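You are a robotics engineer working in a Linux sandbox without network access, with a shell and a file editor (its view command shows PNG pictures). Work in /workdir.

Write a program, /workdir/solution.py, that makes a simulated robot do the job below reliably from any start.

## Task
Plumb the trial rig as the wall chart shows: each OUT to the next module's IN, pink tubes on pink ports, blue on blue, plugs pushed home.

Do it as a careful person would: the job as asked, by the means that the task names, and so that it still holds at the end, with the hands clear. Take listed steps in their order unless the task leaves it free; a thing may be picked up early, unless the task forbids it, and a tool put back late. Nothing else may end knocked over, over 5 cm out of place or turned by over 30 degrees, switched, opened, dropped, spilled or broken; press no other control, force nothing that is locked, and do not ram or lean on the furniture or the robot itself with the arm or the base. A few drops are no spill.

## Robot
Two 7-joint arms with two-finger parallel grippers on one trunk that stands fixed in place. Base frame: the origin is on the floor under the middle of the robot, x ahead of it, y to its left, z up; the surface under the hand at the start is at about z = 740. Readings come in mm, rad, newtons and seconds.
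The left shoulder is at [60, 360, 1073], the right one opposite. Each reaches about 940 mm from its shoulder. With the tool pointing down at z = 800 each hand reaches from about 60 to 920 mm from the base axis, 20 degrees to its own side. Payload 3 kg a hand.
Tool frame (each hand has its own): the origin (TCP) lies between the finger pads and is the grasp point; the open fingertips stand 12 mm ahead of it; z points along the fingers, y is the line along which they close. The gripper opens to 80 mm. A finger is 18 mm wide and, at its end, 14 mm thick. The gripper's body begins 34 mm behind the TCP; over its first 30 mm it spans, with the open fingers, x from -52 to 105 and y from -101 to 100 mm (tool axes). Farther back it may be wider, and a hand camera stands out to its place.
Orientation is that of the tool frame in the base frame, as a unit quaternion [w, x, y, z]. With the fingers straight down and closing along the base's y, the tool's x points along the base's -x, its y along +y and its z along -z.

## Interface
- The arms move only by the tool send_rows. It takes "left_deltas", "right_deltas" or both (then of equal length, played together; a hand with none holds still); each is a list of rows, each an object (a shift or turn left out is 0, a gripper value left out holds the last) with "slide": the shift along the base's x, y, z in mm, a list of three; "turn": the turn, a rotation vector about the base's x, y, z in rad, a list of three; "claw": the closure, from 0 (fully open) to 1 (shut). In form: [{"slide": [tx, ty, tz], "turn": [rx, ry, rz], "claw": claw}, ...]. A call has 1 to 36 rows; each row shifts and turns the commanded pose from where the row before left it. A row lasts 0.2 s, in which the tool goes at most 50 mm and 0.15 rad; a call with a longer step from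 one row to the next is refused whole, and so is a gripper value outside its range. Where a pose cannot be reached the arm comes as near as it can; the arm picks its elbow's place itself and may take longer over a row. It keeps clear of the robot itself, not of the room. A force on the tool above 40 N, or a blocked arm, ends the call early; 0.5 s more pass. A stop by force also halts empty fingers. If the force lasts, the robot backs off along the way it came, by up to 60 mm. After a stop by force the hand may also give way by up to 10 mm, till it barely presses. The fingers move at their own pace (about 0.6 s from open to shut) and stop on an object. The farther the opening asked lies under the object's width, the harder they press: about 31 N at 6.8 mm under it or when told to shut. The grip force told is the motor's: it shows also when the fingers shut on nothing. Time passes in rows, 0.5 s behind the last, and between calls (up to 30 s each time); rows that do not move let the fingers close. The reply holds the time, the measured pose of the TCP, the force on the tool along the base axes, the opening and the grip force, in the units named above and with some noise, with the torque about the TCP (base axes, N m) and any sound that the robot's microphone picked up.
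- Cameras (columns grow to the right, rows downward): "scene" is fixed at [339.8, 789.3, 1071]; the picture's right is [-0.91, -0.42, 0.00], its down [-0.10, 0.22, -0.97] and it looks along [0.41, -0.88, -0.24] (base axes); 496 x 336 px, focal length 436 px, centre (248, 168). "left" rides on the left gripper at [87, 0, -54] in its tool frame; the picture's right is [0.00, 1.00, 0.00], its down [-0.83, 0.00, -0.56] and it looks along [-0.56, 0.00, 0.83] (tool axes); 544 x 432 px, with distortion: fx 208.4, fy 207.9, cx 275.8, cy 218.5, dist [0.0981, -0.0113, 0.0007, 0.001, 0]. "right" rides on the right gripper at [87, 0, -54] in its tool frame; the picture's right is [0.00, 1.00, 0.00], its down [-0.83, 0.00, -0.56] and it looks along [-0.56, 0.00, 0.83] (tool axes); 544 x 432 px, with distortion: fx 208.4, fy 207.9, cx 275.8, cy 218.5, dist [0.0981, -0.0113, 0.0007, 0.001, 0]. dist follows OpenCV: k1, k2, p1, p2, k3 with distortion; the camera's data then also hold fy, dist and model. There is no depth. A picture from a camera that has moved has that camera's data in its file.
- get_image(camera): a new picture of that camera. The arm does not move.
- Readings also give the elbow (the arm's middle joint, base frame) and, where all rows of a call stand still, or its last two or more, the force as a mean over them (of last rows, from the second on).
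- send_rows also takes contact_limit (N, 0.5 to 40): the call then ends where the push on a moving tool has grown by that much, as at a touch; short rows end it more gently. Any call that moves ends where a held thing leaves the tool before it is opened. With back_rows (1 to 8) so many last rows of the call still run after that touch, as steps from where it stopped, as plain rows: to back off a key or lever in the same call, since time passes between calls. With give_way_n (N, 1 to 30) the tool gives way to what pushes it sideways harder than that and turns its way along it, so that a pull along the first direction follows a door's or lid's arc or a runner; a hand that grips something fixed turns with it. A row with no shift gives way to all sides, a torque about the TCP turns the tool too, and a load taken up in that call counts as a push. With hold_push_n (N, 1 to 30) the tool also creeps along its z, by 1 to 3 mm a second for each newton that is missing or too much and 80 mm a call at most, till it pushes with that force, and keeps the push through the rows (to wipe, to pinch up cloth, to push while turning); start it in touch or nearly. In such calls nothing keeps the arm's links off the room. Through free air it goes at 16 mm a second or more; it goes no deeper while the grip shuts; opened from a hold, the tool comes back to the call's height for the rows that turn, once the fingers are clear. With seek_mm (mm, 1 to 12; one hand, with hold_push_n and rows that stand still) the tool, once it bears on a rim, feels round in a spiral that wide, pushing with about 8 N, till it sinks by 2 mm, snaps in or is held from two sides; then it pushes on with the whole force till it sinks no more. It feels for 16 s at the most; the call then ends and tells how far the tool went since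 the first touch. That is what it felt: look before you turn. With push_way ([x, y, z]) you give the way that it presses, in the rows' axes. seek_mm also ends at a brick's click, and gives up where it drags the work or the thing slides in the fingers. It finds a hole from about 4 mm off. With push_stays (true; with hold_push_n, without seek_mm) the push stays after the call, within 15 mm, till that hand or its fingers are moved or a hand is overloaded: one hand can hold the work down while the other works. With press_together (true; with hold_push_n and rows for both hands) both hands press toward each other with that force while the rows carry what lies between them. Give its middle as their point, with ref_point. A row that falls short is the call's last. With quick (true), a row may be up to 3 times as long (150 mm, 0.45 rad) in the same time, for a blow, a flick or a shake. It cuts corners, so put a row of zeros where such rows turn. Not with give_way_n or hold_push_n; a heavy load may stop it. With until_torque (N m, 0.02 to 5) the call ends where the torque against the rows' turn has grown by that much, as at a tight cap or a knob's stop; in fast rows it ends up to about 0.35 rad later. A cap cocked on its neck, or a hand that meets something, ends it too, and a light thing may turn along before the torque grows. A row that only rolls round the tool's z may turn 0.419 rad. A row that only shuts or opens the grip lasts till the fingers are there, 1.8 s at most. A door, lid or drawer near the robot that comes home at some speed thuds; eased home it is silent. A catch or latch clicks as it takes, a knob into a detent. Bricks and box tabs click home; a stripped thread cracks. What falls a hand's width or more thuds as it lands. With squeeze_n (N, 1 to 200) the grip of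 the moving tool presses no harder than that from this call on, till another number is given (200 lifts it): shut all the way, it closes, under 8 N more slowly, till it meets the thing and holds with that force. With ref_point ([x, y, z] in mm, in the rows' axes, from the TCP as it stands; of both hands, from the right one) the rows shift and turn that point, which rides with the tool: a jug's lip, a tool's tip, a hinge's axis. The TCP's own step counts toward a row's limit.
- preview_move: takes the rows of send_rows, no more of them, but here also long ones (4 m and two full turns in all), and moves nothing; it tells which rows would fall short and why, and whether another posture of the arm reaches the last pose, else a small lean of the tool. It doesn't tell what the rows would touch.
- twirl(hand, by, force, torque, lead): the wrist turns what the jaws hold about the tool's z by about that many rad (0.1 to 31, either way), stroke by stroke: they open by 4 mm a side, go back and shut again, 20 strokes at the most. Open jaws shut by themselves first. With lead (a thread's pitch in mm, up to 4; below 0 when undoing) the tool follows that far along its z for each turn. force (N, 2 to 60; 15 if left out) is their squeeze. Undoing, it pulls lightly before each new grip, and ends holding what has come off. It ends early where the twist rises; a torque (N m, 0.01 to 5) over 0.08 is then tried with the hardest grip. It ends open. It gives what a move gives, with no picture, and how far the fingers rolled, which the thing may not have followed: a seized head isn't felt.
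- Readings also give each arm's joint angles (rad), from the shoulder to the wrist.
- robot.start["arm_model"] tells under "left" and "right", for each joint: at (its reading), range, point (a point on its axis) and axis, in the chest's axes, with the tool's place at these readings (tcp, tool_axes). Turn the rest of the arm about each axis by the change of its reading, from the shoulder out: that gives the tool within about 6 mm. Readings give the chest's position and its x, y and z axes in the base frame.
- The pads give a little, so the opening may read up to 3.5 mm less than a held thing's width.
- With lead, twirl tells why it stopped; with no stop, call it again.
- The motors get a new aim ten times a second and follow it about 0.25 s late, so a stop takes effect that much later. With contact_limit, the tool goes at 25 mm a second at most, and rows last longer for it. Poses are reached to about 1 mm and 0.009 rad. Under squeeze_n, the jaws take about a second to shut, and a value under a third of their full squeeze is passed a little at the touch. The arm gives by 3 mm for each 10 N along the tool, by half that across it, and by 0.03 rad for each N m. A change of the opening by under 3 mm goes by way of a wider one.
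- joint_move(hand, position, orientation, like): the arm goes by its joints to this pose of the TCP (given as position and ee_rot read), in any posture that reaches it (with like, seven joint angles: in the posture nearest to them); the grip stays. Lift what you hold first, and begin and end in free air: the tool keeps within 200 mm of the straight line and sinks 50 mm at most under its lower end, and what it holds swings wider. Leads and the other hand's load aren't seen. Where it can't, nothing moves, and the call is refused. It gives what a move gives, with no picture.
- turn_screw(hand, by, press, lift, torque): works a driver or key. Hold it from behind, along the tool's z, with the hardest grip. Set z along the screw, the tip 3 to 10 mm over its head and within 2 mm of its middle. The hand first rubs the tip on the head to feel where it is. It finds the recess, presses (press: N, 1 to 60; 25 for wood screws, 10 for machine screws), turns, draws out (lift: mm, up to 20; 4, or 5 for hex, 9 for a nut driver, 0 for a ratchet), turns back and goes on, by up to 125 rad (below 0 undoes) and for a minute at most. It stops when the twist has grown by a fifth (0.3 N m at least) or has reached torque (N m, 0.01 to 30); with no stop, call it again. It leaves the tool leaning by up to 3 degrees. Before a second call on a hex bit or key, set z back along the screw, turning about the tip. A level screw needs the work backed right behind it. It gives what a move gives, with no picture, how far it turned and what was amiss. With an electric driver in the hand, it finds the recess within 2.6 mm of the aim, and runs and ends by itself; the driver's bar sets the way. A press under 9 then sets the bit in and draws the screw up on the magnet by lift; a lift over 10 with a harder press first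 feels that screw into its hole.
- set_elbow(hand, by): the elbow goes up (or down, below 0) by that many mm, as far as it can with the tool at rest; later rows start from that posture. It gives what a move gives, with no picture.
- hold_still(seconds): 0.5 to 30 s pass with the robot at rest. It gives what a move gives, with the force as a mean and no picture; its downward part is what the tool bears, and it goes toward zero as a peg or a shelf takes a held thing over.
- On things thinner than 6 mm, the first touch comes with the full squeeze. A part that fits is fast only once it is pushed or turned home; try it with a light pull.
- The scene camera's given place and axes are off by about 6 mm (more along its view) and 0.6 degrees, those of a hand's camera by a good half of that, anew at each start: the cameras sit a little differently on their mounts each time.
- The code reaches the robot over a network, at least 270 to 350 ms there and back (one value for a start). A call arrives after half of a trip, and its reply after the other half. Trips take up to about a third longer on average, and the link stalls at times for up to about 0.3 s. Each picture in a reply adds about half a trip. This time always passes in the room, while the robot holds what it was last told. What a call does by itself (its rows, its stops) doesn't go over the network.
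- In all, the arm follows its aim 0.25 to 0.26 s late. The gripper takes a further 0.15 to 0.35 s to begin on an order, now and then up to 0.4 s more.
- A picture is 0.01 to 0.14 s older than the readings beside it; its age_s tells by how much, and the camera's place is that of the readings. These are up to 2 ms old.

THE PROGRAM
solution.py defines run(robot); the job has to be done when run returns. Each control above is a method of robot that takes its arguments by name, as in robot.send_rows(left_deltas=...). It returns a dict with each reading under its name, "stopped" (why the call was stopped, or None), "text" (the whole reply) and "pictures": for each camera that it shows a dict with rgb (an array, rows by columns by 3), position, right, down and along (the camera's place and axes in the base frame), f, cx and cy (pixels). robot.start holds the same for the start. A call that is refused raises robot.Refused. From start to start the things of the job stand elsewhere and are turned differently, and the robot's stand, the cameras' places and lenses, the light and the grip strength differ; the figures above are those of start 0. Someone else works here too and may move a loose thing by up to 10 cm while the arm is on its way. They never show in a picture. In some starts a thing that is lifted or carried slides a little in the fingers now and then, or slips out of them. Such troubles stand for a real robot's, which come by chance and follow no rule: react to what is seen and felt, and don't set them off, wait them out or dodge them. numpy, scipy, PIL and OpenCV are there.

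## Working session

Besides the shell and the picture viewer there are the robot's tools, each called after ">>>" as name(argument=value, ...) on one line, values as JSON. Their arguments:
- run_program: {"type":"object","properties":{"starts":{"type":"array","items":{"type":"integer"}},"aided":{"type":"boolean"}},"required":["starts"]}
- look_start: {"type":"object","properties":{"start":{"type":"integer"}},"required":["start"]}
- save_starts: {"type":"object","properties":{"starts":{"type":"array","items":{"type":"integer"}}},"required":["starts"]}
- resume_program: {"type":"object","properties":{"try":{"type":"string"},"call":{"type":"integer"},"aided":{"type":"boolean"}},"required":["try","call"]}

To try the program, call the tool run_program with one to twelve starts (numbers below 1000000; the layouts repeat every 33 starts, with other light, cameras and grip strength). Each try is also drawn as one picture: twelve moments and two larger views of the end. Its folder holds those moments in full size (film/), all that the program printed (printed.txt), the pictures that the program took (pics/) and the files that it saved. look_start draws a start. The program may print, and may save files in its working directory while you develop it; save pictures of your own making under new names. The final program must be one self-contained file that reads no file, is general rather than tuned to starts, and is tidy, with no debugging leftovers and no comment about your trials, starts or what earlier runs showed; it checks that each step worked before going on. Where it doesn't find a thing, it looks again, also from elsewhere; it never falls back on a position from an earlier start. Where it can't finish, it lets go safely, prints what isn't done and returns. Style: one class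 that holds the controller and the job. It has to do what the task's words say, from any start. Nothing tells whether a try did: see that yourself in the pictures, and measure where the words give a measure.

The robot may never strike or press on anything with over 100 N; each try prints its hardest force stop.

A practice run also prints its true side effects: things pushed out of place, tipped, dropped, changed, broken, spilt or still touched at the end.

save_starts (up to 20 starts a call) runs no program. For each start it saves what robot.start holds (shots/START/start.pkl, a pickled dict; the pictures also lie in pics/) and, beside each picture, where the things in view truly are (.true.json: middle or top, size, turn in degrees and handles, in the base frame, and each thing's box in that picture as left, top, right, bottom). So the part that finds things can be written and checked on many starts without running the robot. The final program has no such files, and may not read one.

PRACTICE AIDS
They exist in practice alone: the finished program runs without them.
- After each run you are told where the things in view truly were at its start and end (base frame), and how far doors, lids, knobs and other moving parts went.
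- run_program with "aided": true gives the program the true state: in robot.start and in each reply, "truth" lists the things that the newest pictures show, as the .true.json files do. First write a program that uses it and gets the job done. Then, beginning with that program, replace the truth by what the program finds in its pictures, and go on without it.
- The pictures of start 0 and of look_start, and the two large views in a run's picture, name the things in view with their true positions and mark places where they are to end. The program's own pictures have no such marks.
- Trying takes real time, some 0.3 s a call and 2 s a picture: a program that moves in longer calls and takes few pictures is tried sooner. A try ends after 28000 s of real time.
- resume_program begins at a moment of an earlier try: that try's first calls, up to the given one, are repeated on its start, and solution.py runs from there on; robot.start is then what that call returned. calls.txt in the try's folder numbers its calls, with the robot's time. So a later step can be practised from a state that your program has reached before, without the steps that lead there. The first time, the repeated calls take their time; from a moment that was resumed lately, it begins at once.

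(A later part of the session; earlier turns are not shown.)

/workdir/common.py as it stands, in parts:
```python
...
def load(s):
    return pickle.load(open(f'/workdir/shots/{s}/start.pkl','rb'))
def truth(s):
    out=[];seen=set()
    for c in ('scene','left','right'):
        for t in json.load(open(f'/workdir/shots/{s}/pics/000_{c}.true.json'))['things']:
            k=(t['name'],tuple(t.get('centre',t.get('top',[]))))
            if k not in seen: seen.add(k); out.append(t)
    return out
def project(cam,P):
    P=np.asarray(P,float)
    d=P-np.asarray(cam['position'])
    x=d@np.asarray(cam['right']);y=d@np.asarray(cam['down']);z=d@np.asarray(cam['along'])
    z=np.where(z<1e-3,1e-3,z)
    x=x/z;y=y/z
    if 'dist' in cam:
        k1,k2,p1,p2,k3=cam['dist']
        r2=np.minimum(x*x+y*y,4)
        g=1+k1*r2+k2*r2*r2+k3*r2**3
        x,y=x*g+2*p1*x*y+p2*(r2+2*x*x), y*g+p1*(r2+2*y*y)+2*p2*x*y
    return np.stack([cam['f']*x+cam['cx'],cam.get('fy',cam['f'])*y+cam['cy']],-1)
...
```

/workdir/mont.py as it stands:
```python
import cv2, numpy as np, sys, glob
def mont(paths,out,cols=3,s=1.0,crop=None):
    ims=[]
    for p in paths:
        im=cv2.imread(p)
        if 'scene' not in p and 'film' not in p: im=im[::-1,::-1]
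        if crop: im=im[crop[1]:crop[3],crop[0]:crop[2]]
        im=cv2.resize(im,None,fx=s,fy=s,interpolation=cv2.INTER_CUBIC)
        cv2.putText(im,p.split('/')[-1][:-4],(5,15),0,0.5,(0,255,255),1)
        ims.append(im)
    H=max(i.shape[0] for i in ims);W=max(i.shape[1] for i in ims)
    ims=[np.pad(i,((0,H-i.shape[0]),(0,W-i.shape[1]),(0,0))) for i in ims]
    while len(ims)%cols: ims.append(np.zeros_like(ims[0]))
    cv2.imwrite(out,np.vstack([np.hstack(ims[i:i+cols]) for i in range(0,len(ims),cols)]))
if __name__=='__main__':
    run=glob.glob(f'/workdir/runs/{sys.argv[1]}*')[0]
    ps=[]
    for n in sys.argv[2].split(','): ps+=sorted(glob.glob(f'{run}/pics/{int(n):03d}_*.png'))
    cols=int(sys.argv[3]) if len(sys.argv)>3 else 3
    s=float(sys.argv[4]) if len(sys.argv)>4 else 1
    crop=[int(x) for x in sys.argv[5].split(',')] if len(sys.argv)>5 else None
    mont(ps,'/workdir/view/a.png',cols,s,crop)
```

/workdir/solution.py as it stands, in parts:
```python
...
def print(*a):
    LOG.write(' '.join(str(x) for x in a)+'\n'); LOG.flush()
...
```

```bash
cd /workdir; mkdir -p src
cat > src/a_head.py <<'EOF'
"""Plumbs the trial rig: each OUT to the next module's IN, colour on colour."""

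import cv2
import numpy as np
from scipy import ndimage
from scipy.optimize import least_squares
from scipy.spatial.transform import Rotation

HANDS = ("left", "right")
COLOURS = ("pink", "blue")
UP = np.array([0.0, 0.0, 1.0])

# The rig (mm): its ports stand in one row on the upright front face.
PORT_OFFSETS = np.cumsum([0] + [35, 43, 35, 35] * 3 + [35, 43, 35]).astype(float)
PORT_HEIGHT = 45.3
PORT_RADIUS = 12.0
RIG_HEIGHT = 89.0
RIG_DEPTH = 105.0
RIG_OVERHANG = 22.0

# A jumper (mm): outlines are (place along the plug from the barrel's middle, radius).
BARREL = ((10.0, 6.3), (-10.0, 6.3))
NECK = ((-10.0, 3.5), (-18.0, 2.5), (-26.0, 2.0))
PLUG_RADIUS = 6.2
PLUG_TIP = 18.5
PLUG_TAIL = 18.0
TUBE_LENGTH = 270.0

# The hand (mm, tool axes).
CAMERA_MOUNT = np.array([86.56, 0.0, -54.39])


class Trouble(Exception):
    """A step did not work out."""


class Plumber:
    """The controller and the job."""

    def __init__(self, robot):
        self.robot = robot
        self.reading = robot.start
        self.aim = {hand: self.pose(hand) for hand in HANDS}
        self.mount = {hand: np.zeros(6) for hand in HANDS}
        self.camera_bias = {}
        for hand in HANDS:
            place, axes = self.pose(hand)
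            given = np.asarray(robot.start["pictures"][hand]["position"], float)
            self.camera_bias[hand] = given - place - axes @ CAMERA_MOUNT
        self.rig = None
        self.table = 740.0
        self.port_colours = []

EOF
cat > src/c_vision.py <<'EOF'
    # ------------------------------------------------------------------ pictures

    def make_view(self, hand, picture):
        """A picture with its camera, balanced so that the bench and the rig are grey."""
        rgb = np.asarray(picture["rgb"], np.float32)
        grey = np.median(rgb[:270].reshape(-1, 3), axis=0)
        rgb = rgb * (grey.mean() / grey)
        red, green, blue = cv2.split(rgb)
        floor = 0.12 * grey.mean()
        return {
            "hand": hand,
            "place": np.asarray(picture["position"], float) - self.camera_bias[hand],
            "axes": np.column_stack([picture[k] for k in ("right", "down", "along")]),
            "focal": np.array([picture["f"], picture.get("fy", picture["f"])]),
            "centre": np.array([picture["cx"], picture["cy"]]),
            "dist": np.asarray(picture.get("dist", np.zeros(5)), float),
            "light": (red + green + blue) / (3 * grey.mean()),
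            "pink": np.minimum(red - green, 6 * (blue - green) + floor) / (red + green + floor),
            "blue": (blue - np.maximum(red, green - floor)) / (blue + red + floor),
        }

    def camera(self, view):
        """The camera's place and axes, corrected for how it sits on its mount."""
        mount = self.mount[view["hand"]]
        turn = cv2.Rodrigues(mount[3:].copy())[0]
        return view["place"] + view["axes"] @ mount[:3], view["axes"] @ turn

    def project(self, view, points):
        """Pixel (column, row) of points in the base frame."""
        place, axes = self.camera(view)
        local = (np.asarray(points) - place) @ axes
        depth = np.maximum(local[..., 2], 1e-3)
        x, y = local[..., 0] / depth, local[..., 1] / depth
        k1, k2, p1, p2, k3 = view["dist"]
        r2 = np.minimum(x * x + y * y, 4.0)
        gain = 1 + r2 * (k1 + r2 * (k2 + r2 * k3))
        column = x * gain + 2 * p1 * x * y + p2 * (r2 + 2 * x * x)
        row = y * gain + p1 * (r2 + 2 * y * y) + 2 * p2 * x * y
        return np.stack([column, row], axis=-1) * view["focal"] + view["centre"]

    @staticmethod
    def sample(image, pixels, outside=0.0):
        """Values of an image at a two-dimensional array of (column, row)."""
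        pixels = np.clip(pixels, -9, 9999).astype(np.float32)
        return cv2.remap(image, pixels[..., 0], pixels[..., 1], cv2.INTER_LINEAR,
                         borderMode=cv2.BORDER_CONSTANT, borderValue=outside)

    def in_clear(self, view, pixels):
        """Which pixels lie in the picture and short of the hand's own fingers."""
        tips = view["place"] + view["axes"] @ FINGERTIPS_IN_CAMERA
        last_row = self.project(view, tips)[1] - 4
        width = view["light"].shape[1]
        return ((pixels[..., 0] > 2) & (pixels[..., 0] < width - 3)
                & (pixels[..., 1] > 2) & (pixels[..., 1] < last_row))

    # ------------------------------------------------------------------ the rig

    def at(self, along, out, height):
        """The point so far along the row of ports, out from the face and over the bench."""
        inward = self.heading(self.rig[2])
        return (np.array([self.rig[0], self.rig[1], self.table]) + height * UP
                + np.multiply.outer(along, np.cross(inward, UP)) - np.multiply.outer(out, inward))

    def rig_coordinates(self, points):
        """How far points lie along the row of ports, and out from the face."""
        cos, sin = np.cos(self.rig[2]), np.sin(self.rig[2])
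        x, y = np.moveaxis(np.asarray(points)[..., :2] - self.rig[:2], -1, 0)
        return x * sin - y * cos, -x * cos - y * sin

    def port(self, index):
        return self.at(PORT_OFFSETS[index], 0.0, PORT_HEIGHT)

    def search_rig(self, views):
        """Finds the row of coloured discs by its spacing; tells whether it was there."""
        cell, corner = 3.0, np.array([500.0, -600.0])
        x, y = np.meshgrid(corner[0] + cell * np.arange(170), corner[1] + cell * np.arange(400))
        level = np.stack([x, y, np.full_like(x, self.table + PORT_HEIGHT)], axis=-1)
        coloured, seen = np.zeros(x.shape, np.float32), np.zeros(x.shape, np.float32)
        for view in views:
            pixels = self.project(view, level)
            strength = np.clip(np.maximum(view["pink"], view["blue"]) / 0.4, 0, 1)
            weight = self.in_clear(view, pixels) / np.linalg.norm(level - view["place"], axis=-1) ** 8
            weight = (weight * 400.0 ** 8).astype(np.float32)
            coloured += weight * self.sample(strength, pixels)
            seen += weight
        coloured = cv2.GaussianBlur(coloured / (seen + 1e-4), (0, 0), 1.0)
        between = (PORT_OFFSETS[1:] + PORT_OFFSETS[:-1]) / 2
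        probes = [(u, 1.0) for u in PORT_OFFSETS] + [(u, -0.7) for u in between]
        probes += [(-35.0, -1.0), (PORT_OFFSETS[-1] + 35, -1.0)]
        cells = np.stack(np.meshgrid(np.arange(170), np.arange(400)), axis=-1)
        best = 0.0
        for yaw in np.radians(np.arange(-30, 30.1, 0.75)):
            step = np.array([np.sin(yaw), -np.cos(yaw)]) / cell
            score = sum(w * self.sample(coloured, cells + u * step) for u, w in probes)
            row, column = np.unravel_index(score.argmax(), score.shape)
            if score.max() > best:
                best, found = score.max(), np.array([x[row, column], y[row, column], yaw])
        if best > 7.0:
            self.rig = found
        return best > 7.0

    def see_port(self, view, index):
        """(middle in the face's plane, colour) of a port's disc, or None if it is not plain."""
        across = np.cross(self.heading(self.rig[2]), UP)
        steps = np.arange(-22, 22.1, 0.4)
        a, b = np.meshgrid(steps, steps)
        pixels = self.project(view, self.port(index) + a[..., None] * across + b[..., None] * UP)
        if np.ptp(pixels[:, 55], axis=0).max() < 9:
            return None
        near = np.hypot(a, b) < 9
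        patches = {c: self.sample(view[c], pixels) for c in COLOURS}
        colour = max(COLOURS, key=lambda c: patches[c][near].mean())
        level = np.percentile(patches[colour][near], 70)
        if level < 0.22:
            return None
        labels = ndimage.label(ndimage.binary_fill_holes(patches[colour] > level / 2))[0]
        blob = labels == np.bincount(labels[near & (labels > 0)]).argmax()
        contours = cv2.findContours(blob.astype(np.uint8), cv2.RETR_EXTERNAL, cv2.CHAIN_APPROX_NONE)
        rim = steps[contours[0][0][:, 0]]
        fit = np.linalg.lstsq(np.column_stack([2 * rim, np.ones(len(rim))]), (rim ** 2).sum(1), rcond=None)
        radii = np.linalg.norm(rim - fit[0][:2], axis=1)
        if abs(radii.mean() - PORT_RADIUS) > 1.5 or radii.std() > 0.45:
            return None
        return self.port(index) + fit[0][0] * across + fit[0][1] * UP, colour

    def fit_rig(self, views):
        """Fits the rig's place and both cameras' mounts to the ports in the views."""

        def adopt(values):
            self.rig, self.table = values[:3], values[3]
            self.mount = {"left": values[4:10], "right": values[10:]}

        def misfit(values):
            adopt(values)
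            errors = [(self.project(view, self.port(indices)) - pixels).ravel()
                      for view, indices, pixels in sightings]
            mounts = values[4:] * np.tile([0.02] * 3 + [10.0] * 3, 2)
            return np.concatenate(errors + [mounts, [0.05 * (values[3] - 740.0)]])

        for _ in range(3):
            sightings, votes = [], np.zeros((len(PORT_OFFSETS), 2))
            for view in views:
                seen = {i: self.see_port(view, i) for i in range(len(PORT_OFFSETS))}
                indices = [i for i in seen if seen[i]]
                for i in indices:
                    votes[i, COLOURS.index(seen[i][1])] += 1
                if indices:
                    sightings.append((view, indices, self.project(view, [seen[i][0] for i in indices])))
            start = np.concatenate([self.rig, [self.table], self.mount["left"], self.mount["right"]])
            fit = least_squares(misfit, start, loss="soft_l1", f_scale=0.3, x_scale="jac")
            adopt(fit.x)
        self.port_colours = [COLOURS[v.argmax()] if v.any() else None for v in votes]
        return np.median(np.abs(fit.fun))

EOF
cat > src/b_geo.py <<'EOF'
    # ------------------------------------------------------------------ geometry

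    @staticmethod
    def heading(yaw, pitch=0.0):
        return np.array([np.cos(yaw) * np.cos(pitch), np.sin(yaw) * np.cos(pitch), np.sin(pitch)])

    @staticmethod
    def wrap(angle):
        return (angle + np.pi) % (2 * np.pi) - np.pi

    @staticmethod
    def tool_axes(yaw, tilt):
        """Fingers down and leaning forward by tilt, with the camera behind them."""
        return Rotation.from_euler("ZY", [yaw, -tilt]).as_matrix() @ np.diag([-1.0, 1.0, -1.0])

    def pose(self, hand):
        w, x, y, z = self.reading[hand + "_ee_rot"]
        return np.array(self.reading[hand + "_position"], float), Rotation.from_quat([x, y, z, w]).as_matrix()

EOF
python3 - <<'EOF'
import numpy as np
al=np.array([-0.5624,0,0.8268]);dn=np.array([-0.8268,0,-0.5624])
d=np.array([9,0,12])-np.array([86.56,0,-54.39]);print(d@dn,d@al)
EOF
sed -i 's/^CAMERA_MOUNT = .*/&\nFINGERTIPS_IN_CAMERA = np.array([0.0, 26.8, 98.5])/' src/a_head.py
cat > build.py <<'EOF'
import glob,sys
src=''.join(open(p).read() for p in sorted(glob.glob('/workdir/src/*.py')))
open('/workdir/core.py','w').write(src)
extra=''.join(open(p).read() for p in sys.argv[1:])
open('/workdir/solution.py','w').write(src+extra) if len(sys.argv)>1 else None
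EOF
cat > t2.py <<'EOF'
from common import *
import core,time
np.set_printoptions(precision=1,suppress=True,linewidth=200)
class Fake: pass
for s in range(33):
    r=Fake();r.start=load(s);p=core.Plumber(r)
    V=[p.make_view(h,r.start['pictures'][h]) for h in core.HANDS]
    t=time.time();ok=p.search_rig(V);t1=time.time()
    if not ok: print(s,'no');continue
    a=p.rig.copy();e=p.fit_rig(V)
    print(s,a[:2],round(a[2]*57.3,1),p.rig[:2],round(p.rig[2]*57.3,1),round(p.table,1),round(e,2),''.join((c or '-')[0] for c in p.port_colours),p.port(7)[:2],p.port(15)[:2],round(t1-t,1),round(time.time()-t1,1))
EOF
python3 build.py; python3 t2.py
```

```text
26.788872000000005 98.510996
0 [797. 255.] -3.0 [792.3 259.6] -2.8 740.8 0.03 pbpbbpbppbbpbpbp [779.8  -1.1] [ 765.6 -296.8] 5.4 0.9
1 [779. 243.] 0.0 [777.3 242.4] 1.1 739.1 0.04 pbpbbpbppbbpbpbp [782.3 -18.6] [ 787.9 -314.5] 5.0 0.5
2 [734. 231.] 3.0 [736.4 228.5] 2.8 740.0 0.03 pbpbbpbppbbpbpbp [749.2 -32.2] [ 763.8 -327.9] 5.7 0.7
3 [722. 225.] 12.8 [719.6 225.5] 13.0 740.5 0.03 pbpbbpbppbbpbpbp [778.5 -28.8] [ 845.2 -317.2] 5.3 0.8
4 [773. 315.] 2.3 [772.1 313.6] 1.8 740.7 0.04 p-pbbpbppbb-bpbp [780.3  52.7] [ 789.6 -243.1] 5.8 0.6
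5 [818. 234.] -7.5 [817.8 234.5] -7.5 740.0 0.03 pbpbbpbppbbpbpbp [783.6 -24.2] [ 744.8 -317.7] 4.5 0.6
6 [761. 204.] 6.8 [755.8 202.6] 7.2 740.7 0.04 pbpbbpbppbbpbpbp [788.3 -56.3] [ 825.1 -350. ] 5.1 0.7
7 [788. 261.] 0.0 [787.6 257.1] -0.7 740.4 0.03 pbpbbpbppbbp-pbp [784.6  -3.8] [ 781.3 -299.8] 5.2 0.6
8 [764. 345.] -1.5 [768.6 346.4] -1.4 739.6 0.02 pbpbbpbppbbpbpbp [762.3  85.5] [ 755.2 -210.4] 4.0 0.5
9 [737. 249.] 4.5 [738.4 248.7] 4.3 740.0 0.02 pbpbbpbppbbpbpbp [757.8 -11.6] [ 779.8 -306.8] 4.3 0.7
10 [746. 243.] -0.8 [747.5 240.5] -0.6 740.0 0.03 pbpbbpbppbbpbpbp [744.7 -20.5] [ 741.7 -316.5] 5.3 0.8
11 [797. 315.] -8.3 [804.8 310. ] -9.3 740.5 0.03 pbpbbpbppbbpbpbp [762.7  52.4] [ 715.  -239.7] 4.8 0.7
12 [719. 207.] 12.0 [722.7 206.4] 11.9 739.6 0.02 pbpbbpbppbbpbpbp [776.3 -49. ] [ 837.1 -338.7] 5.1 0.6
13 [833. 231.] -11.3 [840.8 231. ] -12.4 740.3 0.03 pbpbbpbppbbpbpbp [785.  -23.9] [ 721.6 -313.1] 5.8 0.7
14 [764. 189.] 6.0 [765.4 189.5] 5.2 740.1 0.03 pbpbbpbppbbpbpbp [789.  -70.5] [ 815.7 -365.2] 5.4 0.9
15 [761. 180.] 9.8 [756.3 182.8] 9.6 740.6 0.03 bpbppbbpbpbp---- [799.9 -74.5] [ 849.4 -366.3] 6.1 0.8
16 [728. 219.] 3.8 [724.1 220.4] 4.1 740.2 0.03 pbpbbpbppbbpbpbp [742.8 -40. ] [ 764.1 -335.2] 5.7 0.6
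17 [743. 396.] 5.3 [742.9 398.3] 5.0 739.6 0.04 pbpbbpbppbbpbpbp [765.7 138.3] [ 791.6 -156.6] 5.3 0.7
18 [719. 192.] 9.8 [721.3 190.4] 9.4 740.0 0.03 pbpbbpbppbbpbpb- [764.2 -67. ] [ 812.7 -359. ] 6.2 1.0
19 [797. 192.] -7.5 [795.8 191.3] -7.1 739.7 0.03 pbpbbpbppbbpbp-- [763.4 -67.7] [ 726.7 -361.4] 6.2 0.7
20 [785. 159.] -3.0 [784.2 159.2] -2.5 740.0 0.03 pbpbbpbppbbpbpbp [ 772.9 -101.6] [ 760.  -397.3] 5.1 0.7
21 [743. 192.] 6.8 [736.8 193.5] 6.7 740.6 0.03 pbpbbpbppbbpbpbp [767.4 -65.7] [ 802.1 -359.6] 5.1 0.6
22 [725. 219.] 6.0 [722.9 217.6] 6.0 740.3 0.03 pbpbbpbppbbpbpbp [750.4 -42. ] [ 781.5 -336.3] 4.4 0.5
23 [719. 222.] 0.8 [716.1 224.2] 0.4 740.4 0.03 pbpbbpbppbbpbpbp [718.  -36.7] [ 720.1 -332.7] 4.0 0.5
24 [764. 240.] 5.3 [767.2 242.3] 4.4 740.2 0.02 pbpbbpbppbbpbpbp [787.1 -18. ] [ 809.7 -313.1] 3.9 0.6
25 [824. 231.] -6.8 [823.8 230.5] -6.5 740.3 0.02 pbpbbpbppbbpbpbp [794.1 -28.8] [ 760.3 -322.8] 5.2 0.6
26 [773. 297.] 2.3 [775.8 299.7] 1.7 740.4 0.03 pbpbbpbppbbpbpbp [783.6  38.8] [ 792.4 -257.1] 5.2 0.9
27 [791. 306.] 0.0 [787.1 306.1] 0.4 740.6 0.03 pbpbbpbppbbpbpbp [788.9  45.1] [ 790.9 -250.9] 5.4 0.8
28 [824. 186.] -6.0 [822.6 186.4] -6.0 741.1 0.02 pbpbbpbppbbpbpbp [795.3 -73.1] [ 764.4 -367.5] 5.3 0.7
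29 [761. 174.] 0.8 [764.1 173.4] 0.8 739.2 0.03 pbpbbpbppbbpbpbp [767.8 -87.6] [ 772.  -383.6] 4.1 0.6
30 [785. 324.] -6.0 [789.1 321.8] -6.6 740.4 0.03 pbpbbpbppbbpbpbp [759.2  62.5] [ 725.2 -231.6] 4.0 0.5
31 [797. 207.] -4.5 [787.4 206.6] -3.7 741.0 0.04 pbpbbpbppbbpbpbp [770.7 -53.9] [ 751.8 -349.3] 4.0 0.5
32 [755. 216.] 9.0 [757.7 218.7] 9.2 739.5 0.02 pbpbbpbppbbpbpbp [799.3 -38.9] [ 846.4 -331.2] 4.0 0.6
```

```bash
cd /workdir; cat > src/d_plugs.py <<'EOF'
    # ------------------------------------------------------------------ plugs and tubes

    def coverage(self, view, pixels, centre, axis, outline):
        """How far each pixel is covered by a round, convex part of a plug."""
        side = np.cross(axis, UP)
        side /= np.linalg.norm(side)
        ring = np.outer(np.cos(RING), side) + np.outer(np.sin(RING), np.cross(side, axis))
        points = np.vstack([centre + place * axis + radius * ring for place, radius in outline])
        points = self.project(view, points)
        hull = points[cv2.convexHull(points.astype(np.float32), returnPoints=False)[:, 0]]
        edges = np.roll(hull, -1, axis=0) - hull
        normals = edges[:, ::-1] * [1, -1] / np.maximum(np.linalg.norm(edges, axis=1), 1e-6)[:, None]
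        beyond = (pixels @ normals.T - (hull * normals).sum(1)).max(1)
        return 0.5 - 0.5 * np.tanh(beyond / 1.3)

    def fit_plug(self, views, plug, slack):
        """Fits a plug's outline to the views; slack is the doubt in x, y, z, yaw and pitch."""
        guess = np.array([*plug["centre"], plug["yaw"], plug["pitch"]])

        def model(view, pixels, values):
            centre, axis = values[:3], self.heading(*values[3:5])
            barrel = self.coverage(view, pixels, centre, axis, BARREL)
            if (self.camera(view)[0] - centre) @ axis < -10:
                barrel = barrel * (1 - self.coverage(view, pixels, centre, axis, NECK))
            return barrel

        def misfit(values):
            errors = [model(view, pixels, values) - seen for view, pixels, seen in patches]
            return np.concatenate(errors + [(values - guess) / slack])

        values = guess
        for _ in range(2):
            patches = []
            for view in views:
                middle = self.project(view, values[:3])
                reach = 17 * view["focal"][0] / np.linalg.norm(values[:3] - view["place"]) + 4
                steps = np.arange(-int(reach), int(reach) + 1)
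                pixels = np.round(middle) + np.stack(np.meshgrid(steps, steps), axis=-1)
                seen = self.sample(view[plug["colour"]], pixels).ravel()
                pixels = pixels.reshape(-1, 2)
                core = model(view, pixels, values) > 0.7
                level = max(np.percentile(seen[core], 70), 0.3) if core.any() else 0.5
                patches.append((view, pixels, np.clip((seen / level - 0.15) / 0.7, 0, 1)))
            values = least_squares(misfit, values, x_scale=[1, 1, 1, 0.1, 0.1], max_nfev=25, ftol=1e-4).x
        match = []
        for view, pixels, seen in patches:
            drawn = model(view, pixels, values)
            match.append(np.minimum(drawn, seen).sum() / max(drawn.sum(), 1.0))
        return dict(plug, centre=values[:3], yaw=self.wrap(values[3]), pitch=values[4], match=min(match))

    def bench_map(self, views, height=3.5):
        """The bench from above, a millimetre a cell, each cell from the view that shows it best."""
        x, y = np.meshgrid(*(MAP_CORNER[i] + np.arange(MAP_SIZE[i]) for i in range(2)))
        level = np.stack([x, y, np.full_like(x, self.table + height)], axis=-1)
        layers = {name: np.zeros(x.shape, np.float32) for name in ("light",) + COLOURS}
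        nearest, source = np.full(x.shape, np.inf), np.full(x.shape, -1)
        for number, view in enumerate(views):
            pixels = self.project(view, level)
            distance = np.linalg.norm(level - view["place"], axis=-1)
            better = self.in_clear(view, pixels) & (distance < nearest)
            nearest[better], source[better] = distance[better], number
            for name, layer in layers.items():
                layer[better] = self.sample(view[name], pixels)[better]
        along, out = self.rig_coordinates(level)
        behind = (out < 4) & (along > -RIG_OVERHANG - 8) & (along < PORT_OFFSETS[-1] + RIG_OVERHANG + 8)
        floor = cv2.morphologyEx(cv2.GaussianBlur(layers["light"], (0, 0), 1.0), cv2.MORPH_OPEN,
                                 cv2.getStructuringElement(cv2.MORPH_ELLIPSE, (15, 15)))
        ridge = np.clip((layers["light"] / (floor + 0.05) - 1.03) / 0.3, 0, 1)
        chart = {"views": views, "source": source, "ridge": ridge}
        for colour in COLOURS:
            layers[colour][behind | (out < -110)] = 0
            tint = cv2.GaussianBlur(layers[colour], (0, 0), 1.0)
            chart[colour + " barrel"] = np.clip((layers[colour] - 0.17) / 0.16, 0, 1)
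            chart[colour + " tube"] = ridge * np.clip((tint - 0.01) / 0.03, 0, 1)
        chart["things"] = np.max([chart[c + kind] for c in COLOURS for kind in (" barrel", " tube")], axis=0)
        return chart

    def read_map(self, layer, points):
        """Values of a map's layer at points (x, y) of the base frame."""
        cells = np.asarray(points)[..., :2] - MAP_CORNER
        flat = cells.reshape(-1, 2)
        values = ndimage.map_coordinates(layer, [flat[:, 1], flat[:, 0]], order=1, prefilter=False)
        return values.reshape(cells.shape[:-1])

    def find_plugs(self, chart):
        """The plugs that lie on the mapped bench."""
        yaws = np.radians(np.arange(0, 360, 10))
        turns = np.array([[np.cos(yaws), np.sin(yaws)], [-np.sin(yaws), np.cos(yaws)]]).transpose(2, 0, 1)

        def mean_over(layer, spots, lengthwise, crosswise):
            offsets = np.array([(a, b) for a in lengthwise for b in crosswise], float) @ turns
            return self.read_map(layer, spots[:, None, None] + offsets).mean(-1)

        plugs = []
        for colour in COLOURS:
            barrel = chart[colour + " barrel"]
            solid = cv2.erode(barrel, np.ones((5, 5), np.uint8)) > 0.6
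            spots = np.argwhere(solid[::2, ::2])[:, ::-1] * 2.0 + MAP_CORNER
            if not len(spots):
                continue
            score = (mean_over(barrel, spots, (-8, -3, 3, 8), (-4, 0, 4))
                     - 0.5 * mean_over(barrel, spots, (-15, 15), (-3, 3))
                     - 0.4 * mean_over(barrel, spots, (-5, 5), (-10, 10))
                     + 0.4 * mean_over(chart["ridge"], spots, (-15, -19, -23), (0,))
                     + 0.4 * mean_over(chart[colour + " tube"], spots, (-24, -30, -36), (0,)))
            best = score.max(1)
            while best.max() > 1.0:
                pick = best.argmax()
                column, row = (spots[pick] - MAP_CORNER).astype(int)
                view = chart["views"][chart["source"][row, column]]
                plug = {"colour": colour, "centre": np.array([*spots[pick], self.table + PLUG_RADIUS]),
                        "yaw": yaws[score[pick].argmax()], "pitch": 0.0}
                plug = self.fit_plug([view], plug, np.array([3.0, 3.0, 0.05, 0.15, 0.01]))
                pixels = self.project(view, np.column_stack([spots, np.full(len(spots), self.table + 3.5)]))
                covered = self.coverage(view, pixels, plug["centre"], self.heading(plug["yaw"]), BARREL)
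                best[(covered > 0.1) | (np.linalg.norm(spots - spots[pick], axis=1) < 5)] = 0
                fresh = all(np.linalg.norm(p["centre"] - plug["centre"]) > 9 for p in plugs)
                if fresh and plug["match"] > 0.55:
                    plugs.append(plug)
        return plugs

    def trace_tube(self, chart, plug, others):
        """Follows the tube behind a plug; gives (merit, other plug, path) for each end it may reach."""
        evidence = np.maximum(chart[plug["colour"] + " tube"], 0.45 * chart["things"])
        evidence = cv2.GaussianBlur(evidence, (0, 0), 0.8)
        tails = [p["centre"][:2] - PLUG_TAIL * self.heading(p["yaw"])[:2] for p in [plug] + others]
        step, bends = 5.0, np.linspace(-0.44, 0.44, 23)
        shifts = np.repeat([-2.0, 0.0, 2.0], 3)
        paths = (tails[0] + np.outer(shifts, self.heading(plug["yaw"] + np.pi / 2)[:2]))[:, None]
        yaw = plug["yaw"] + np.pi + np.tile([-0.15, 0.0, 0.15], 3)
        merit, bend, ends = np.zeros(9), np.zeros(9), {}
        for count in range(1, int((TUBE_LENGTH + 25) / step)):
            parent = np.repeat(np.arange(len(yaw)), len(bends))
            new_bend = np.tile(bends, len(yaw))
            yaw = yaw[parent] + new_bend
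            stride = step * np.column_stack([np.cos(yaw), np.sin(yaw)])
            tips = paths[parent, -1] + stride
            merit = (merit[parent] + self.read_map(evidence, np.stack([tips, tips - stride / 2])).mean(0)
                     - 1.5 * new_bend ** 2 - 6.0 * (new_bend - bend[parent]) ** 2)
            order = np.argsort(-merit)[:2500]
            kinds = np.round(np.column_stack([tips[order] / 2.0, yaw[order] / 0.15])) @ [1e7, 1e3, 1.0]
            keep = order[np.sort(np.unique(kinds, return_index=True)[1])][:250]
            paths = np.concatenate([paths[parent[keep]], tips[keep, None]], axis=1)
            yaw, merit, bend = yaw[keep], merit[keep], new_bend[keep]
            if count * step < TUBE_LENGTH - 25:
                continue
            for number, other in enumerate(others):
                miss = np.linalg.norm(paths[:, -1] - tails[number + 1], axis=1)
                there = np.flatnonzero((miss < 5) & (np.cos(yaw - other["yaw"]) > 0.8))
                if len(there) and merit[there[0]] / count > ends.get(number, (0.45,))[0]:
                    ends[number] = (merit[there[0]] / count, other, paths[there[0]])
        return list(ends.values())

    def find_tubes(self, chart):
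        """The loose jumpers, each with its colour, its two plugs and its path between them."""
        plugs = self.find_plugs(chart)
        links = []
        for plug in plugs:
            others = [p for p in plugs if p is not plug and p["colour"] == plug["colour"]]
            links += [(merit, plug, other, path) for merit, other, path in self.trace_tube(chart, plug, others)]
        tubes, used = [], set()
        for merit, plug, other, path in sorted(links, key=lambda link: -link[0]):
            if id(plug) not in used and id(other) not in used:
                used |= {id(plug), id(other)}
                tubes.append({"colour": plug["colour"], "plugs": (plug, other), "path": path, "merit": merit})
        return tubes, [p for p in plugs if id(p) not in used]

EOF
python3 - <<'EOF'
s=open('/workdir/src/a_head.py').read()
s=s.replace("TUBE_LENGTH = 270.0\n","TUBE_LENGTH = 270.0\nRING = np.linspace(0, 2 * np.pi, 16, endpoint=False)\n\n# The stretch of bench that is mapped (mm, base frame).\nMAP_CORNER = np.array([300.0, -540.0])\nMAP_SIZE = (620, 1080)\n")
open('/workdir/src/a_head.py','w').write(s)
EOF
cat > dbg.py <<'EOF'
import numpy as np, cv2, core
def draw(p,chart,tubes,lone=(),s=1.0):
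    im=np.dstack([np.maximum(chart['blue tube']*.7,chart['blue barrel']),chart['ridge']*.35,np.maximum(chart['pink tube']*.7,chart['pink barrel'])])*255
    im=im.transpose(1,0,2)[::-1,::-1].astype(np.uint8).copy()
    px=lambda q:(int(round(core.MAP_SIZE[1]-1-(q[1]-core.MAP_CORNER[1]))),int(round(core.MAP_SIZE[0]-1-(q[0]-core.MAP_CORNER[0]))))
    for t in tubes:
        cv2.polylines(im,[np.array([px(q) for q in t['path']])],False,(0,255,0),1)
        cv2.putText(im,'%.2f'%t['merit'],px(t['path'][len(t['path'])//2]-[14,-14]),0,.4,(255,255,255))
    for q,c in [(q,(255,255,255)) for t in tubes for q in t['plugs']]+[(q,(0,255,255)) for q in lone]:
        cv2.line(im,px(q['centre']),px(q['centre']+20*p.heading(q['yaw'])),c,1);cv2.circle(im,px(q['centre']),2 if c[0] else 12,c,1)
    return cv2.resize(im,None,fx=s,fy=s,interpolation=cv2.INTER_AREA)
EOF
cat > t3.py <<'EOF'
from common import *
import core,time,dbg,sys
np.set_printoptions(precision=1,suppress=True,linewidth=200)
class Fake: pass
try: cache=pickle.load(open('rigs.pkl','rb'))
except: cache={}
ims=[]
for s in map(int,sys.argv[1].split(',')) if len(sys.argv)>1 else range(33):
    r=Fake();r.start=load(s);p=core.Plumber(r)
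    V=[p.make_view(h,r.start['pictures'][h]) for h in core.HANDS]
    if s not in cache: p.search_rig(V);p.fit_rig(V);cache[s]=(p.rig,p.table,p.mount)
    p.rig,p.table,p.mount=cache[s]
    t=time.time();ch=p.bench_map(V);t1=time.time();tubes,lone=p.find_tubes(ch)
    T=[t for t in truth(s) if 'plug' in t['name']];P=[q for t in tubes for q in t['plugs']]+lone
    E=[]
    for t in T:
        q=min(P,key=lambda q:np.linalg.norm(q['centre']-t['centre']));E.append([np.linalg.norm(q['centre'][:2]-t['centre'][:2]),abs(p.wrap(q['yaw']-np.radians(t['yaw']+90)))*57.3])
    print(s,len(tubes),len(lone),np.max(E,0),[5*(len(t['path'])-1) for t in tubes],round(min(t['merit'] for t in tubes),2),round(min(q['match'] for q in P),2),round(time.time()-t1,1))
    if len(sys.argv)>1: ims.append(dbg.draw(p,ch,tubes,lone)[30:530,90:990])
pickle.dump(cache,open('rigs.pkl','wb'))
if ims:
    if len(ims)%2: ims.append(0*ims[0])
    cv2.imwrite('view/a.png',np.vstack([np.hstack(ims[i:i+2]) for i in range(0,len(ims),2)]))
EOF
python3 build.py; python3 t3.py 0,11,14,18,29,30
```

```text
0 8 0 [5.5 2.6] [255, 255, 255, 255, 255, 255, 255, 250] 0.7 0.87 4.5
11 8 0 [2.8 3.6] [255, 255, 255, 255, 255, 255, 260, 255] 0.72 0.8 5.1
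14 8 0 [6.6 4.4] [245, 255, 250, 260, 255, 250, 255, 255] 0.83 0.69 4.9
18 7 1 [9.  9.9] [255, 255, 255, 255, 255, 255, 255] 0.82 0.68 4.7
29 8 0 [2.9 2.5] [255, 255, 255, 255, 255, 255, 255, 255] 0.72 0.86 6.6
30 8 0 [2.8 2.3] [255, 255, 255, 255, 250, 255, 250, 255] 0.84 0.84 12.9
```

View /workdir/view/a.png

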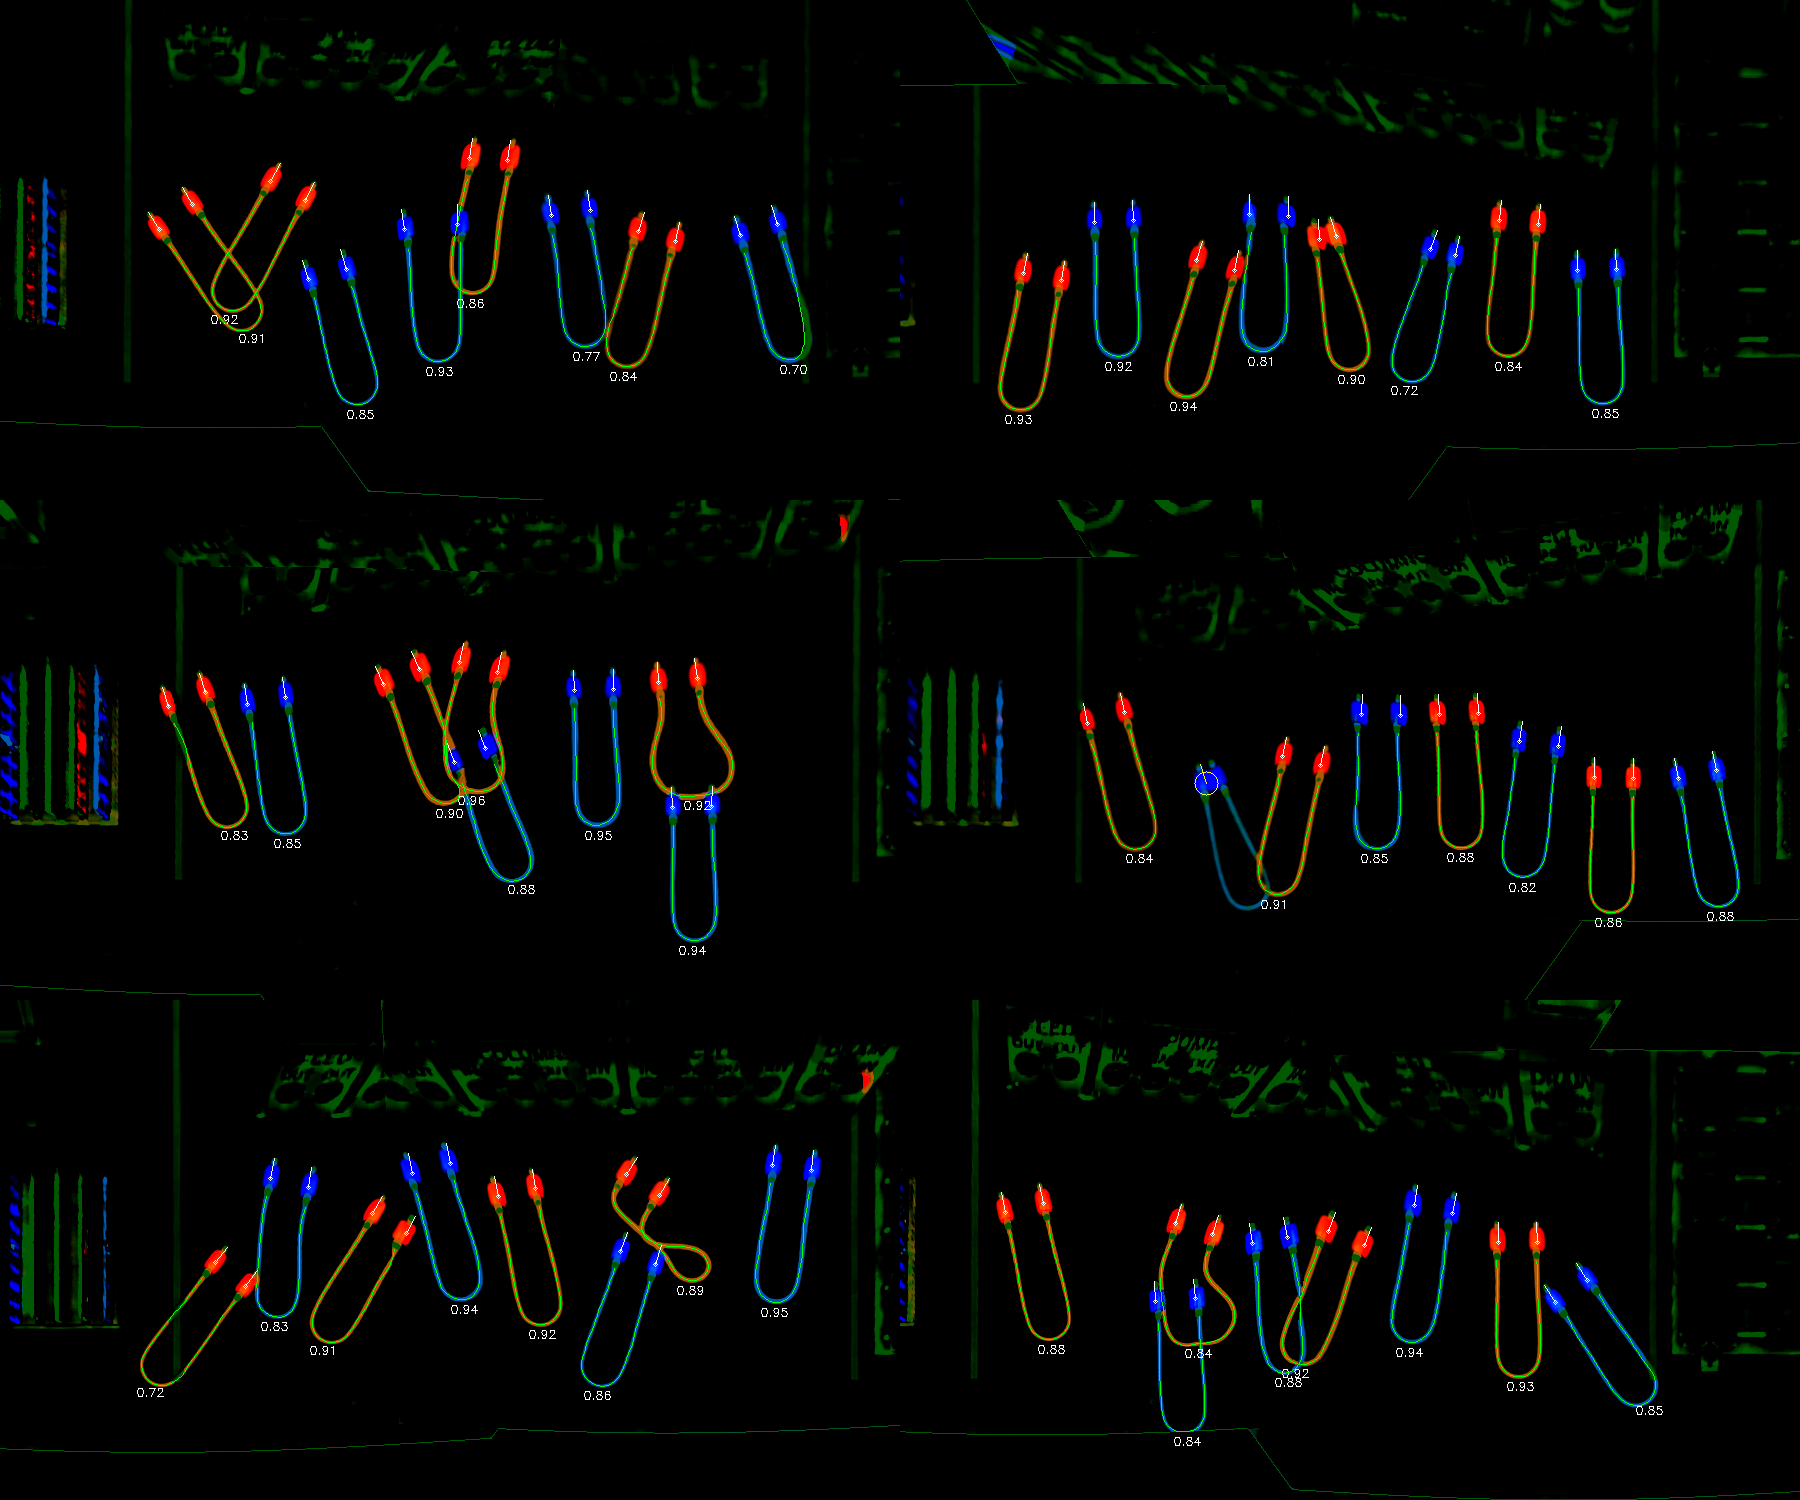

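```bash
cd /workdir; sed -i 's/TUBE_LENGTH = 270.0/TUBE_LENGTH = 255.0/' src/a_head.py
cat > src/b_move.py <<'EOF'
    # ------------------------------------------------------------------ moving

    def rows_to(self, hand, route, step, turn):
        """Rows that take the hand's aim through the route's (place, axes), easing in and out."""
        rows = []
        for place, axes in route:
            shift = place - self.aim[hand][0]
            spin = Rotation.from_matrix(axes @ self.aim[hand][1].T).as_rotvec()
            need = max(np.linalg.norm(shift) / step, np.linalg.norm(spin) / turn, 1e-3)
            shares = np.ones(int(np.ceil(need)))
            if len(shares) > 2:
                shares = np.concatenate([[0.4], shares, [0.6, 0.25]])
            rows += [{"slide": (shift * s).tolist(), "turn": (spin * s).tolist()} for s in shares / shares.sum()]
            self.aim[hand] = (np.array(place, float), axes)
        return rows

    def drive(self, routes, gap=None, step=45.0, turn=0.14, **options):
        """Moves the hands along their routes; tells why the robot stopped early, if it did."""
        rows = {hand: self.rows_to(hand, route, step, turn) for hand, route in routes.items()}
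        length = max(len(r) for r in rows.values())
        for hand in rows:
            rows[hand] += [{} for _ in range(length - len(rows[hand]))]
            if gap is not None:
                rows[hand][0]["claw"] = 1 - gap / 80
        for first in range(0, length, 36):
            batch = {hand + "_deltas": r[first:first + 36] for hand, r in rows.items()}
            self.reading = self.robot.send_rows(**batch, **options)
            self.heard += "".join(t for t in self.reading["text"].splitlines() if t.startswith("heard"))
            if self.reading["stopped"]:
                break
        stopped = self.reading["stopped"]
        if not stopped and "out of reach" in self.reading["text"]:
            stopped = "out of reach"
        if stopped:
            for hand in routes:
                place, axes = self.pose(hand)
                kept = Rotation.from_matrix(axes @ self.aim[hand][1].T).magnitude() < 0.012
                self.aim[hand] = (place, self.aim[hand][1] if kept else axes)
        return stopped

    def move(self, hand, *route, **options):
        """A move through free air, which has to arrive."""
        stopped = self.drive({hand: route}, **options)
        if stopped and np.linalg.norm(self.pose(hand)[0] - route[-1][0]) > 3:
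            raise Trouble(f"the {hand} hand did not arrive ({stopped})")

    def shift(self, hand, by, **options):
        place, axes = self.aim[hand]
        return self.drive({hand: [(place + by, axes)]}, **options)

    def set_gap(self, hand, gap):
        """Opens or shuts the fingers, and tells how far apart they end."""
        self.reading = self.robot.send_rows(**{hand + "_deltas": [{"claw": 1 - gap / 80}, {}]})
        return self.reading[hand + "_finger_gap"]

    def look(self, hand):
        return self.make_view(hand, self.robot.get_image(camera=hand)["pictures"][hand])

    def viewpoint(self, along, out, height, tilt, yaw=0.0):
        """The hand's pose that puts its camera at this place before the rig."""
        axes = self.tool_axes(self.rig[2] + yaw, tilt)
        return self.at(along, out, height) - axes @ CAMERA_MOUNT, axes

    def look_with_both(self, out, height, tilt, yaw=0.0, spread=160.0):
        """One view from each hand, from either side of the rig's middle."""
        middle = PORT_OFFSETS[-1] / 2
        self.drive({hand: [self.viewpoint(middle + side * spread, out, height, tilt, side * yaw)]
                    for hand, side in zip(HANDS, (-1, 1))}, gap=80)
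        return [self.look(hand) for hand in HANDS]

EOF
python3 - <<'EOF'
s=open('/workdir/src/a_head.py').read()
s=s.replace("        self.rig = None\n","        self.heard = \"\"\n        self.rig = np.array([770.0, PORT_OFFSETS[-1] / 2, 0.0])\n")
open('/workdir/src/a_head.py','w').write(s)
EOF
cat > src/e_job.py <<'EOF'
    # ------------------------------------------------------------------ the job

    def find_rig(self):
        """Finds the ports, and calibrates both hand cameras on them."""
        views = []
        for out, height, spread in ((230, 280, 160), (320, 330, 220), (300, 240, 130)):
            views += self.look_with_both(out, height, -0.1, spread=spread)
            if self.search_rig(views):
                self.fit_rig(views)
                if all(self.port_colours):
                    break
        else:
            raise Trouble("the rig's ports were not found")
        views += self.look_with_both(170, 150, 0.1, yaw=0.55, spread=150)
        views += self.look_with_both(170, 150, 0.1, yaw=-0.55, spread=230)
        views += self.look_with_both(170, 85, 0.38, spread=160)
        views += self.look_with_both(150, 210, -0.15, spread=160)
        return self.fit_rig(views)

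    def survey(self):
        views = self.look_with_both(420, 280, -0.1) + self.look_with_both(200, 280, -0.1)
        chart = self.bench_map(views)
        return (chart, *self.find_tubes(chart))

    def rest_pose(self, hand):
        side = 1 if hand == "left" else -1
        return np.array([480.0, side * 430.0, self.table + 260]), self.tool_axes(0.0, 0.0)

EOF
cat > dev_hooks.py <<'EOF'

import time as _time, pickle as _pickle
np.set_printoptions(precision=1,suppress=True,linewidth=220)
_LOG=open('log.txt','w')
def log(*a):
    _LOG.write(' '.join(str(round(float(x),2)) if isinstance(x,(float,np.floating)) else str(x) for x in a)+'\n'); _LOG.flush()
class Spy:
    def __init__(s,robot):
        s.r=robot; s.start=robot.start; s.Refused=robot.Refused; s.n=0; s.truth=robot.start.get('truth'); s.pics=[]
    def __getattr__(s,k):
        f=getattr(s.r,k)
        def g(**kw):
            r=f(**kw); s.n+=1
            if r.get('truth'): s.truth=r['truth']
            if k=='get_image':
                log('  #%d img %s'%(s.n,kw['camera']))
                c=dict(r['pictures'][kw['camera']]); cv2.imwrite('v%03d.png'%s.n,np.ascontiguousarray(c.pop('rgb')[:,:,::-1])); _pickle.dump((kw['camera'],c,s.state(),s.truth),open('v%03d.pkl'%s.n,'wb'))
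            elif 'left_position' in r:
                hs=[h for h in HANDS if h+'_deltas' in kw or kw.get('hand')==h]
                ex=[x[:90] for x in r['text'].split('\n') if not x.startswith(('t:','left_','right_','chest','left joints','right joints'))]
                log('  #%d t%.0f'%(s.n,r['t']),*['%s %s F%s g%.1f'%(h[0],r[h+'_position'],r[h+'_ft_force'],r[h+'_finger_gap']) for h in hs],*ex)
            return r
        return g
    def attach(s,p):
        s.state=lambda:dict(rig=p.rig,table=p.table,mount=dict(p.mount),bias=p.camera_bias,reading={k:v for k,v in p.reading.items() if k not in('pictures','arm_model')},colours=p.port_colours)
def plugs_true(spy):
    T=spy.truth if isinstance(spy.truth,list) else (spy.truth or {}).get('things',[])
    return [t for t in T if 'plug' in t['name']]
EOF
cat > exp1.py <<'EOF'
def run(robot):
    spy=Spy(robot); p=Plumber(spy); spy.attach(p)
    e=p.find_rig()
    log('rig',p.rig[:2],p.rig[2]*57.3,p.table,e,[(m[:3],m[3:]*57.3) for m in p.mount.values()])
    for k in range(4):
        chart,tubes,lone=p.survey()
        log('tubes',len(tubes),len(lone))
        P=[q for t in tubes for q in t['plugs']]+lone
        if k==0:
          for t in plugs_true(spy):
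            q=min(P,key=lambda q:np.linalg.norm(q['centre']-t['centre']))
            log('   err',q['centre']-t['centre'],p.wrap(q['yaw']-np.radians(t['yaw']+90))*57.3,q['match'])
        if k==3: break
        cand=[t for t in tubes if t['plugs'][0]['centre'][0]>590]
        cand.sort(key=lambda t:-t['path'][:,1].mean())
        t=cand[[0,1,0][k]]
        path=t['path']; mid=len(path)//2
        i=[mid,mid-9,mid][k]
        tan=path[i+1]-path[i-1]; yaw=np.arctan2(tan[1],tan[0])
        if np.cos(yaw+0.2)<0: yaw=p.wrap(yaw+np.pi)
        ax=(path[0]+path[-1])/2-path[mid]; ayaw=np.arctan2(ax[1],ax[0])
        R=p.tool_axes(yaw,0.0); G=np.array([*path[i],p.table+12.3])
        p.drive({'left':[(G+[0,0,60],R)],'right':[p.rest_pose('right')]},gap=16)
        p.look('left')
        p.move('left',(G+[0,0,8],R),step=15)
        p.shift('left',[0,0,-11],step=2,contact_limit=3)
        log('gap',p.set_gap('left',0))
        p.look('left')
        p.shift('left',[-30,0,130],step=20)
        p.look('left'); spy.r.get_image(camera='scene')
        R2=p.tool_axes(yaw-ayaw,0.0); Q=np.array([400,[280,200,120][k],p.table+14])
        p.move('left',(Q+[70,0,130],R2),(Q+[25,0,10],R2),(Q,R2),step=25)
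        p.look('left')
        p.set_gap('left',16)
        p.shift('left',[0,0,150])
EOF
python3 build.py dev_hooks.py exp1.py
```

```text
(no output)
```

>>> run_program(starts=[0], aided=true)

```text
start 0: the program crashed; ended at 22 s after 9 calls; force stops 0; side effects: none; picture: runs/007_start0/film.png
truly, at the start (base frame, mm): pink jumper tube middle [609.0, 231.0, 745.0]; pink luer plug middle [662.0, 293.0, 746.0], turned -56.0 degrees; pink luer plug middle [686.0, 259.0, 747.0], turned -56.0 degrees; blue jumper tube middle [540.0, 104.0, 743.0]; blue luer plug middle [612.0, 144.0, 746.0], turned -75.0 degrees; blue luer plug middle [622.0, 106.0, 746.0], turned -75.0 degrees; pink jumper tube middle [631.0, 202.0, 743.0]; pink luer plug middle [710.0, 182.0, 746.0], turned -119.0 degrees; pink luer plug middle [691.0, 147.0, 746.0], turned -118.0 degrees; blue jumper tube middle [584.0, 16.0, 744.0]; blue luer plug middle [662.0, 48.0, 746.0], turned -83.0 degrees; blue luer plug middle [665.0, -3.0, 750.0], turned -88.0 degrees; pink jumper tube middle [653.0, -25.0, 743.0]; pink luer plug middle [732.0, -16.0, 746.0], turned -100.0 degrees; pink luer plug middle [731.0, -55.0, 746.0], turned -99.0 degrees; blue jumper tube middle [600.0, -129.0, 743.0]
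truly, at the end (base frame, mm): pink jumper tube middle [609.0, 231.0, 745.0]; pink luer plug middle [662.0, 293.0, 746.0], turned -56.0 degrees; pink luer plug middle [686.0, 259.0, 747.0], turned -56.0 degrees; blue jumper tube middle [540.0, 104.0, 743.0]; blue luer plug middle [612.0, 144.0, 746.0], turned -75.0 degrees; blue luer plug middle [622.0, 106.0, 746.0], turned -75.0 degrees; pink jumper tube middle [631.0, 202.0, 743.0]; pink luer plug middle [710.0, 182.0, 746.0], turned -119.0 degrees; pink luer plug middle [691.0, 147.0, 746.0], turned -118.0 degrees; blue jumper tube middle [584.0, 16.0, 744.0]; blue luer plug middle [662.0, 48.0, 746.0], turned -83.0 degrees; blue luer plug middle [665.0, -3.0, 750.0], turned -88.0 degrees; pink jumper tube middle [653.0, -25.0, 743.0]; pink luer plug middle [732.0, -16.0, 746.0], turned -100.0 degrees; pink luer plug middle [731.0, -55.0, 746.0], turned -99.0 degrees; blue jumper tube middle [600.0, -129.0, 743.0]
Traceback (most recent call last):
  File "solution.py", line 529, in run
    e=p.find_rig()
  File "solution.py", line 483, in find_rig
    raise Trouble("the rig's ports were not found")
<run_path>.Trouble: the rig's ports were not found
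```

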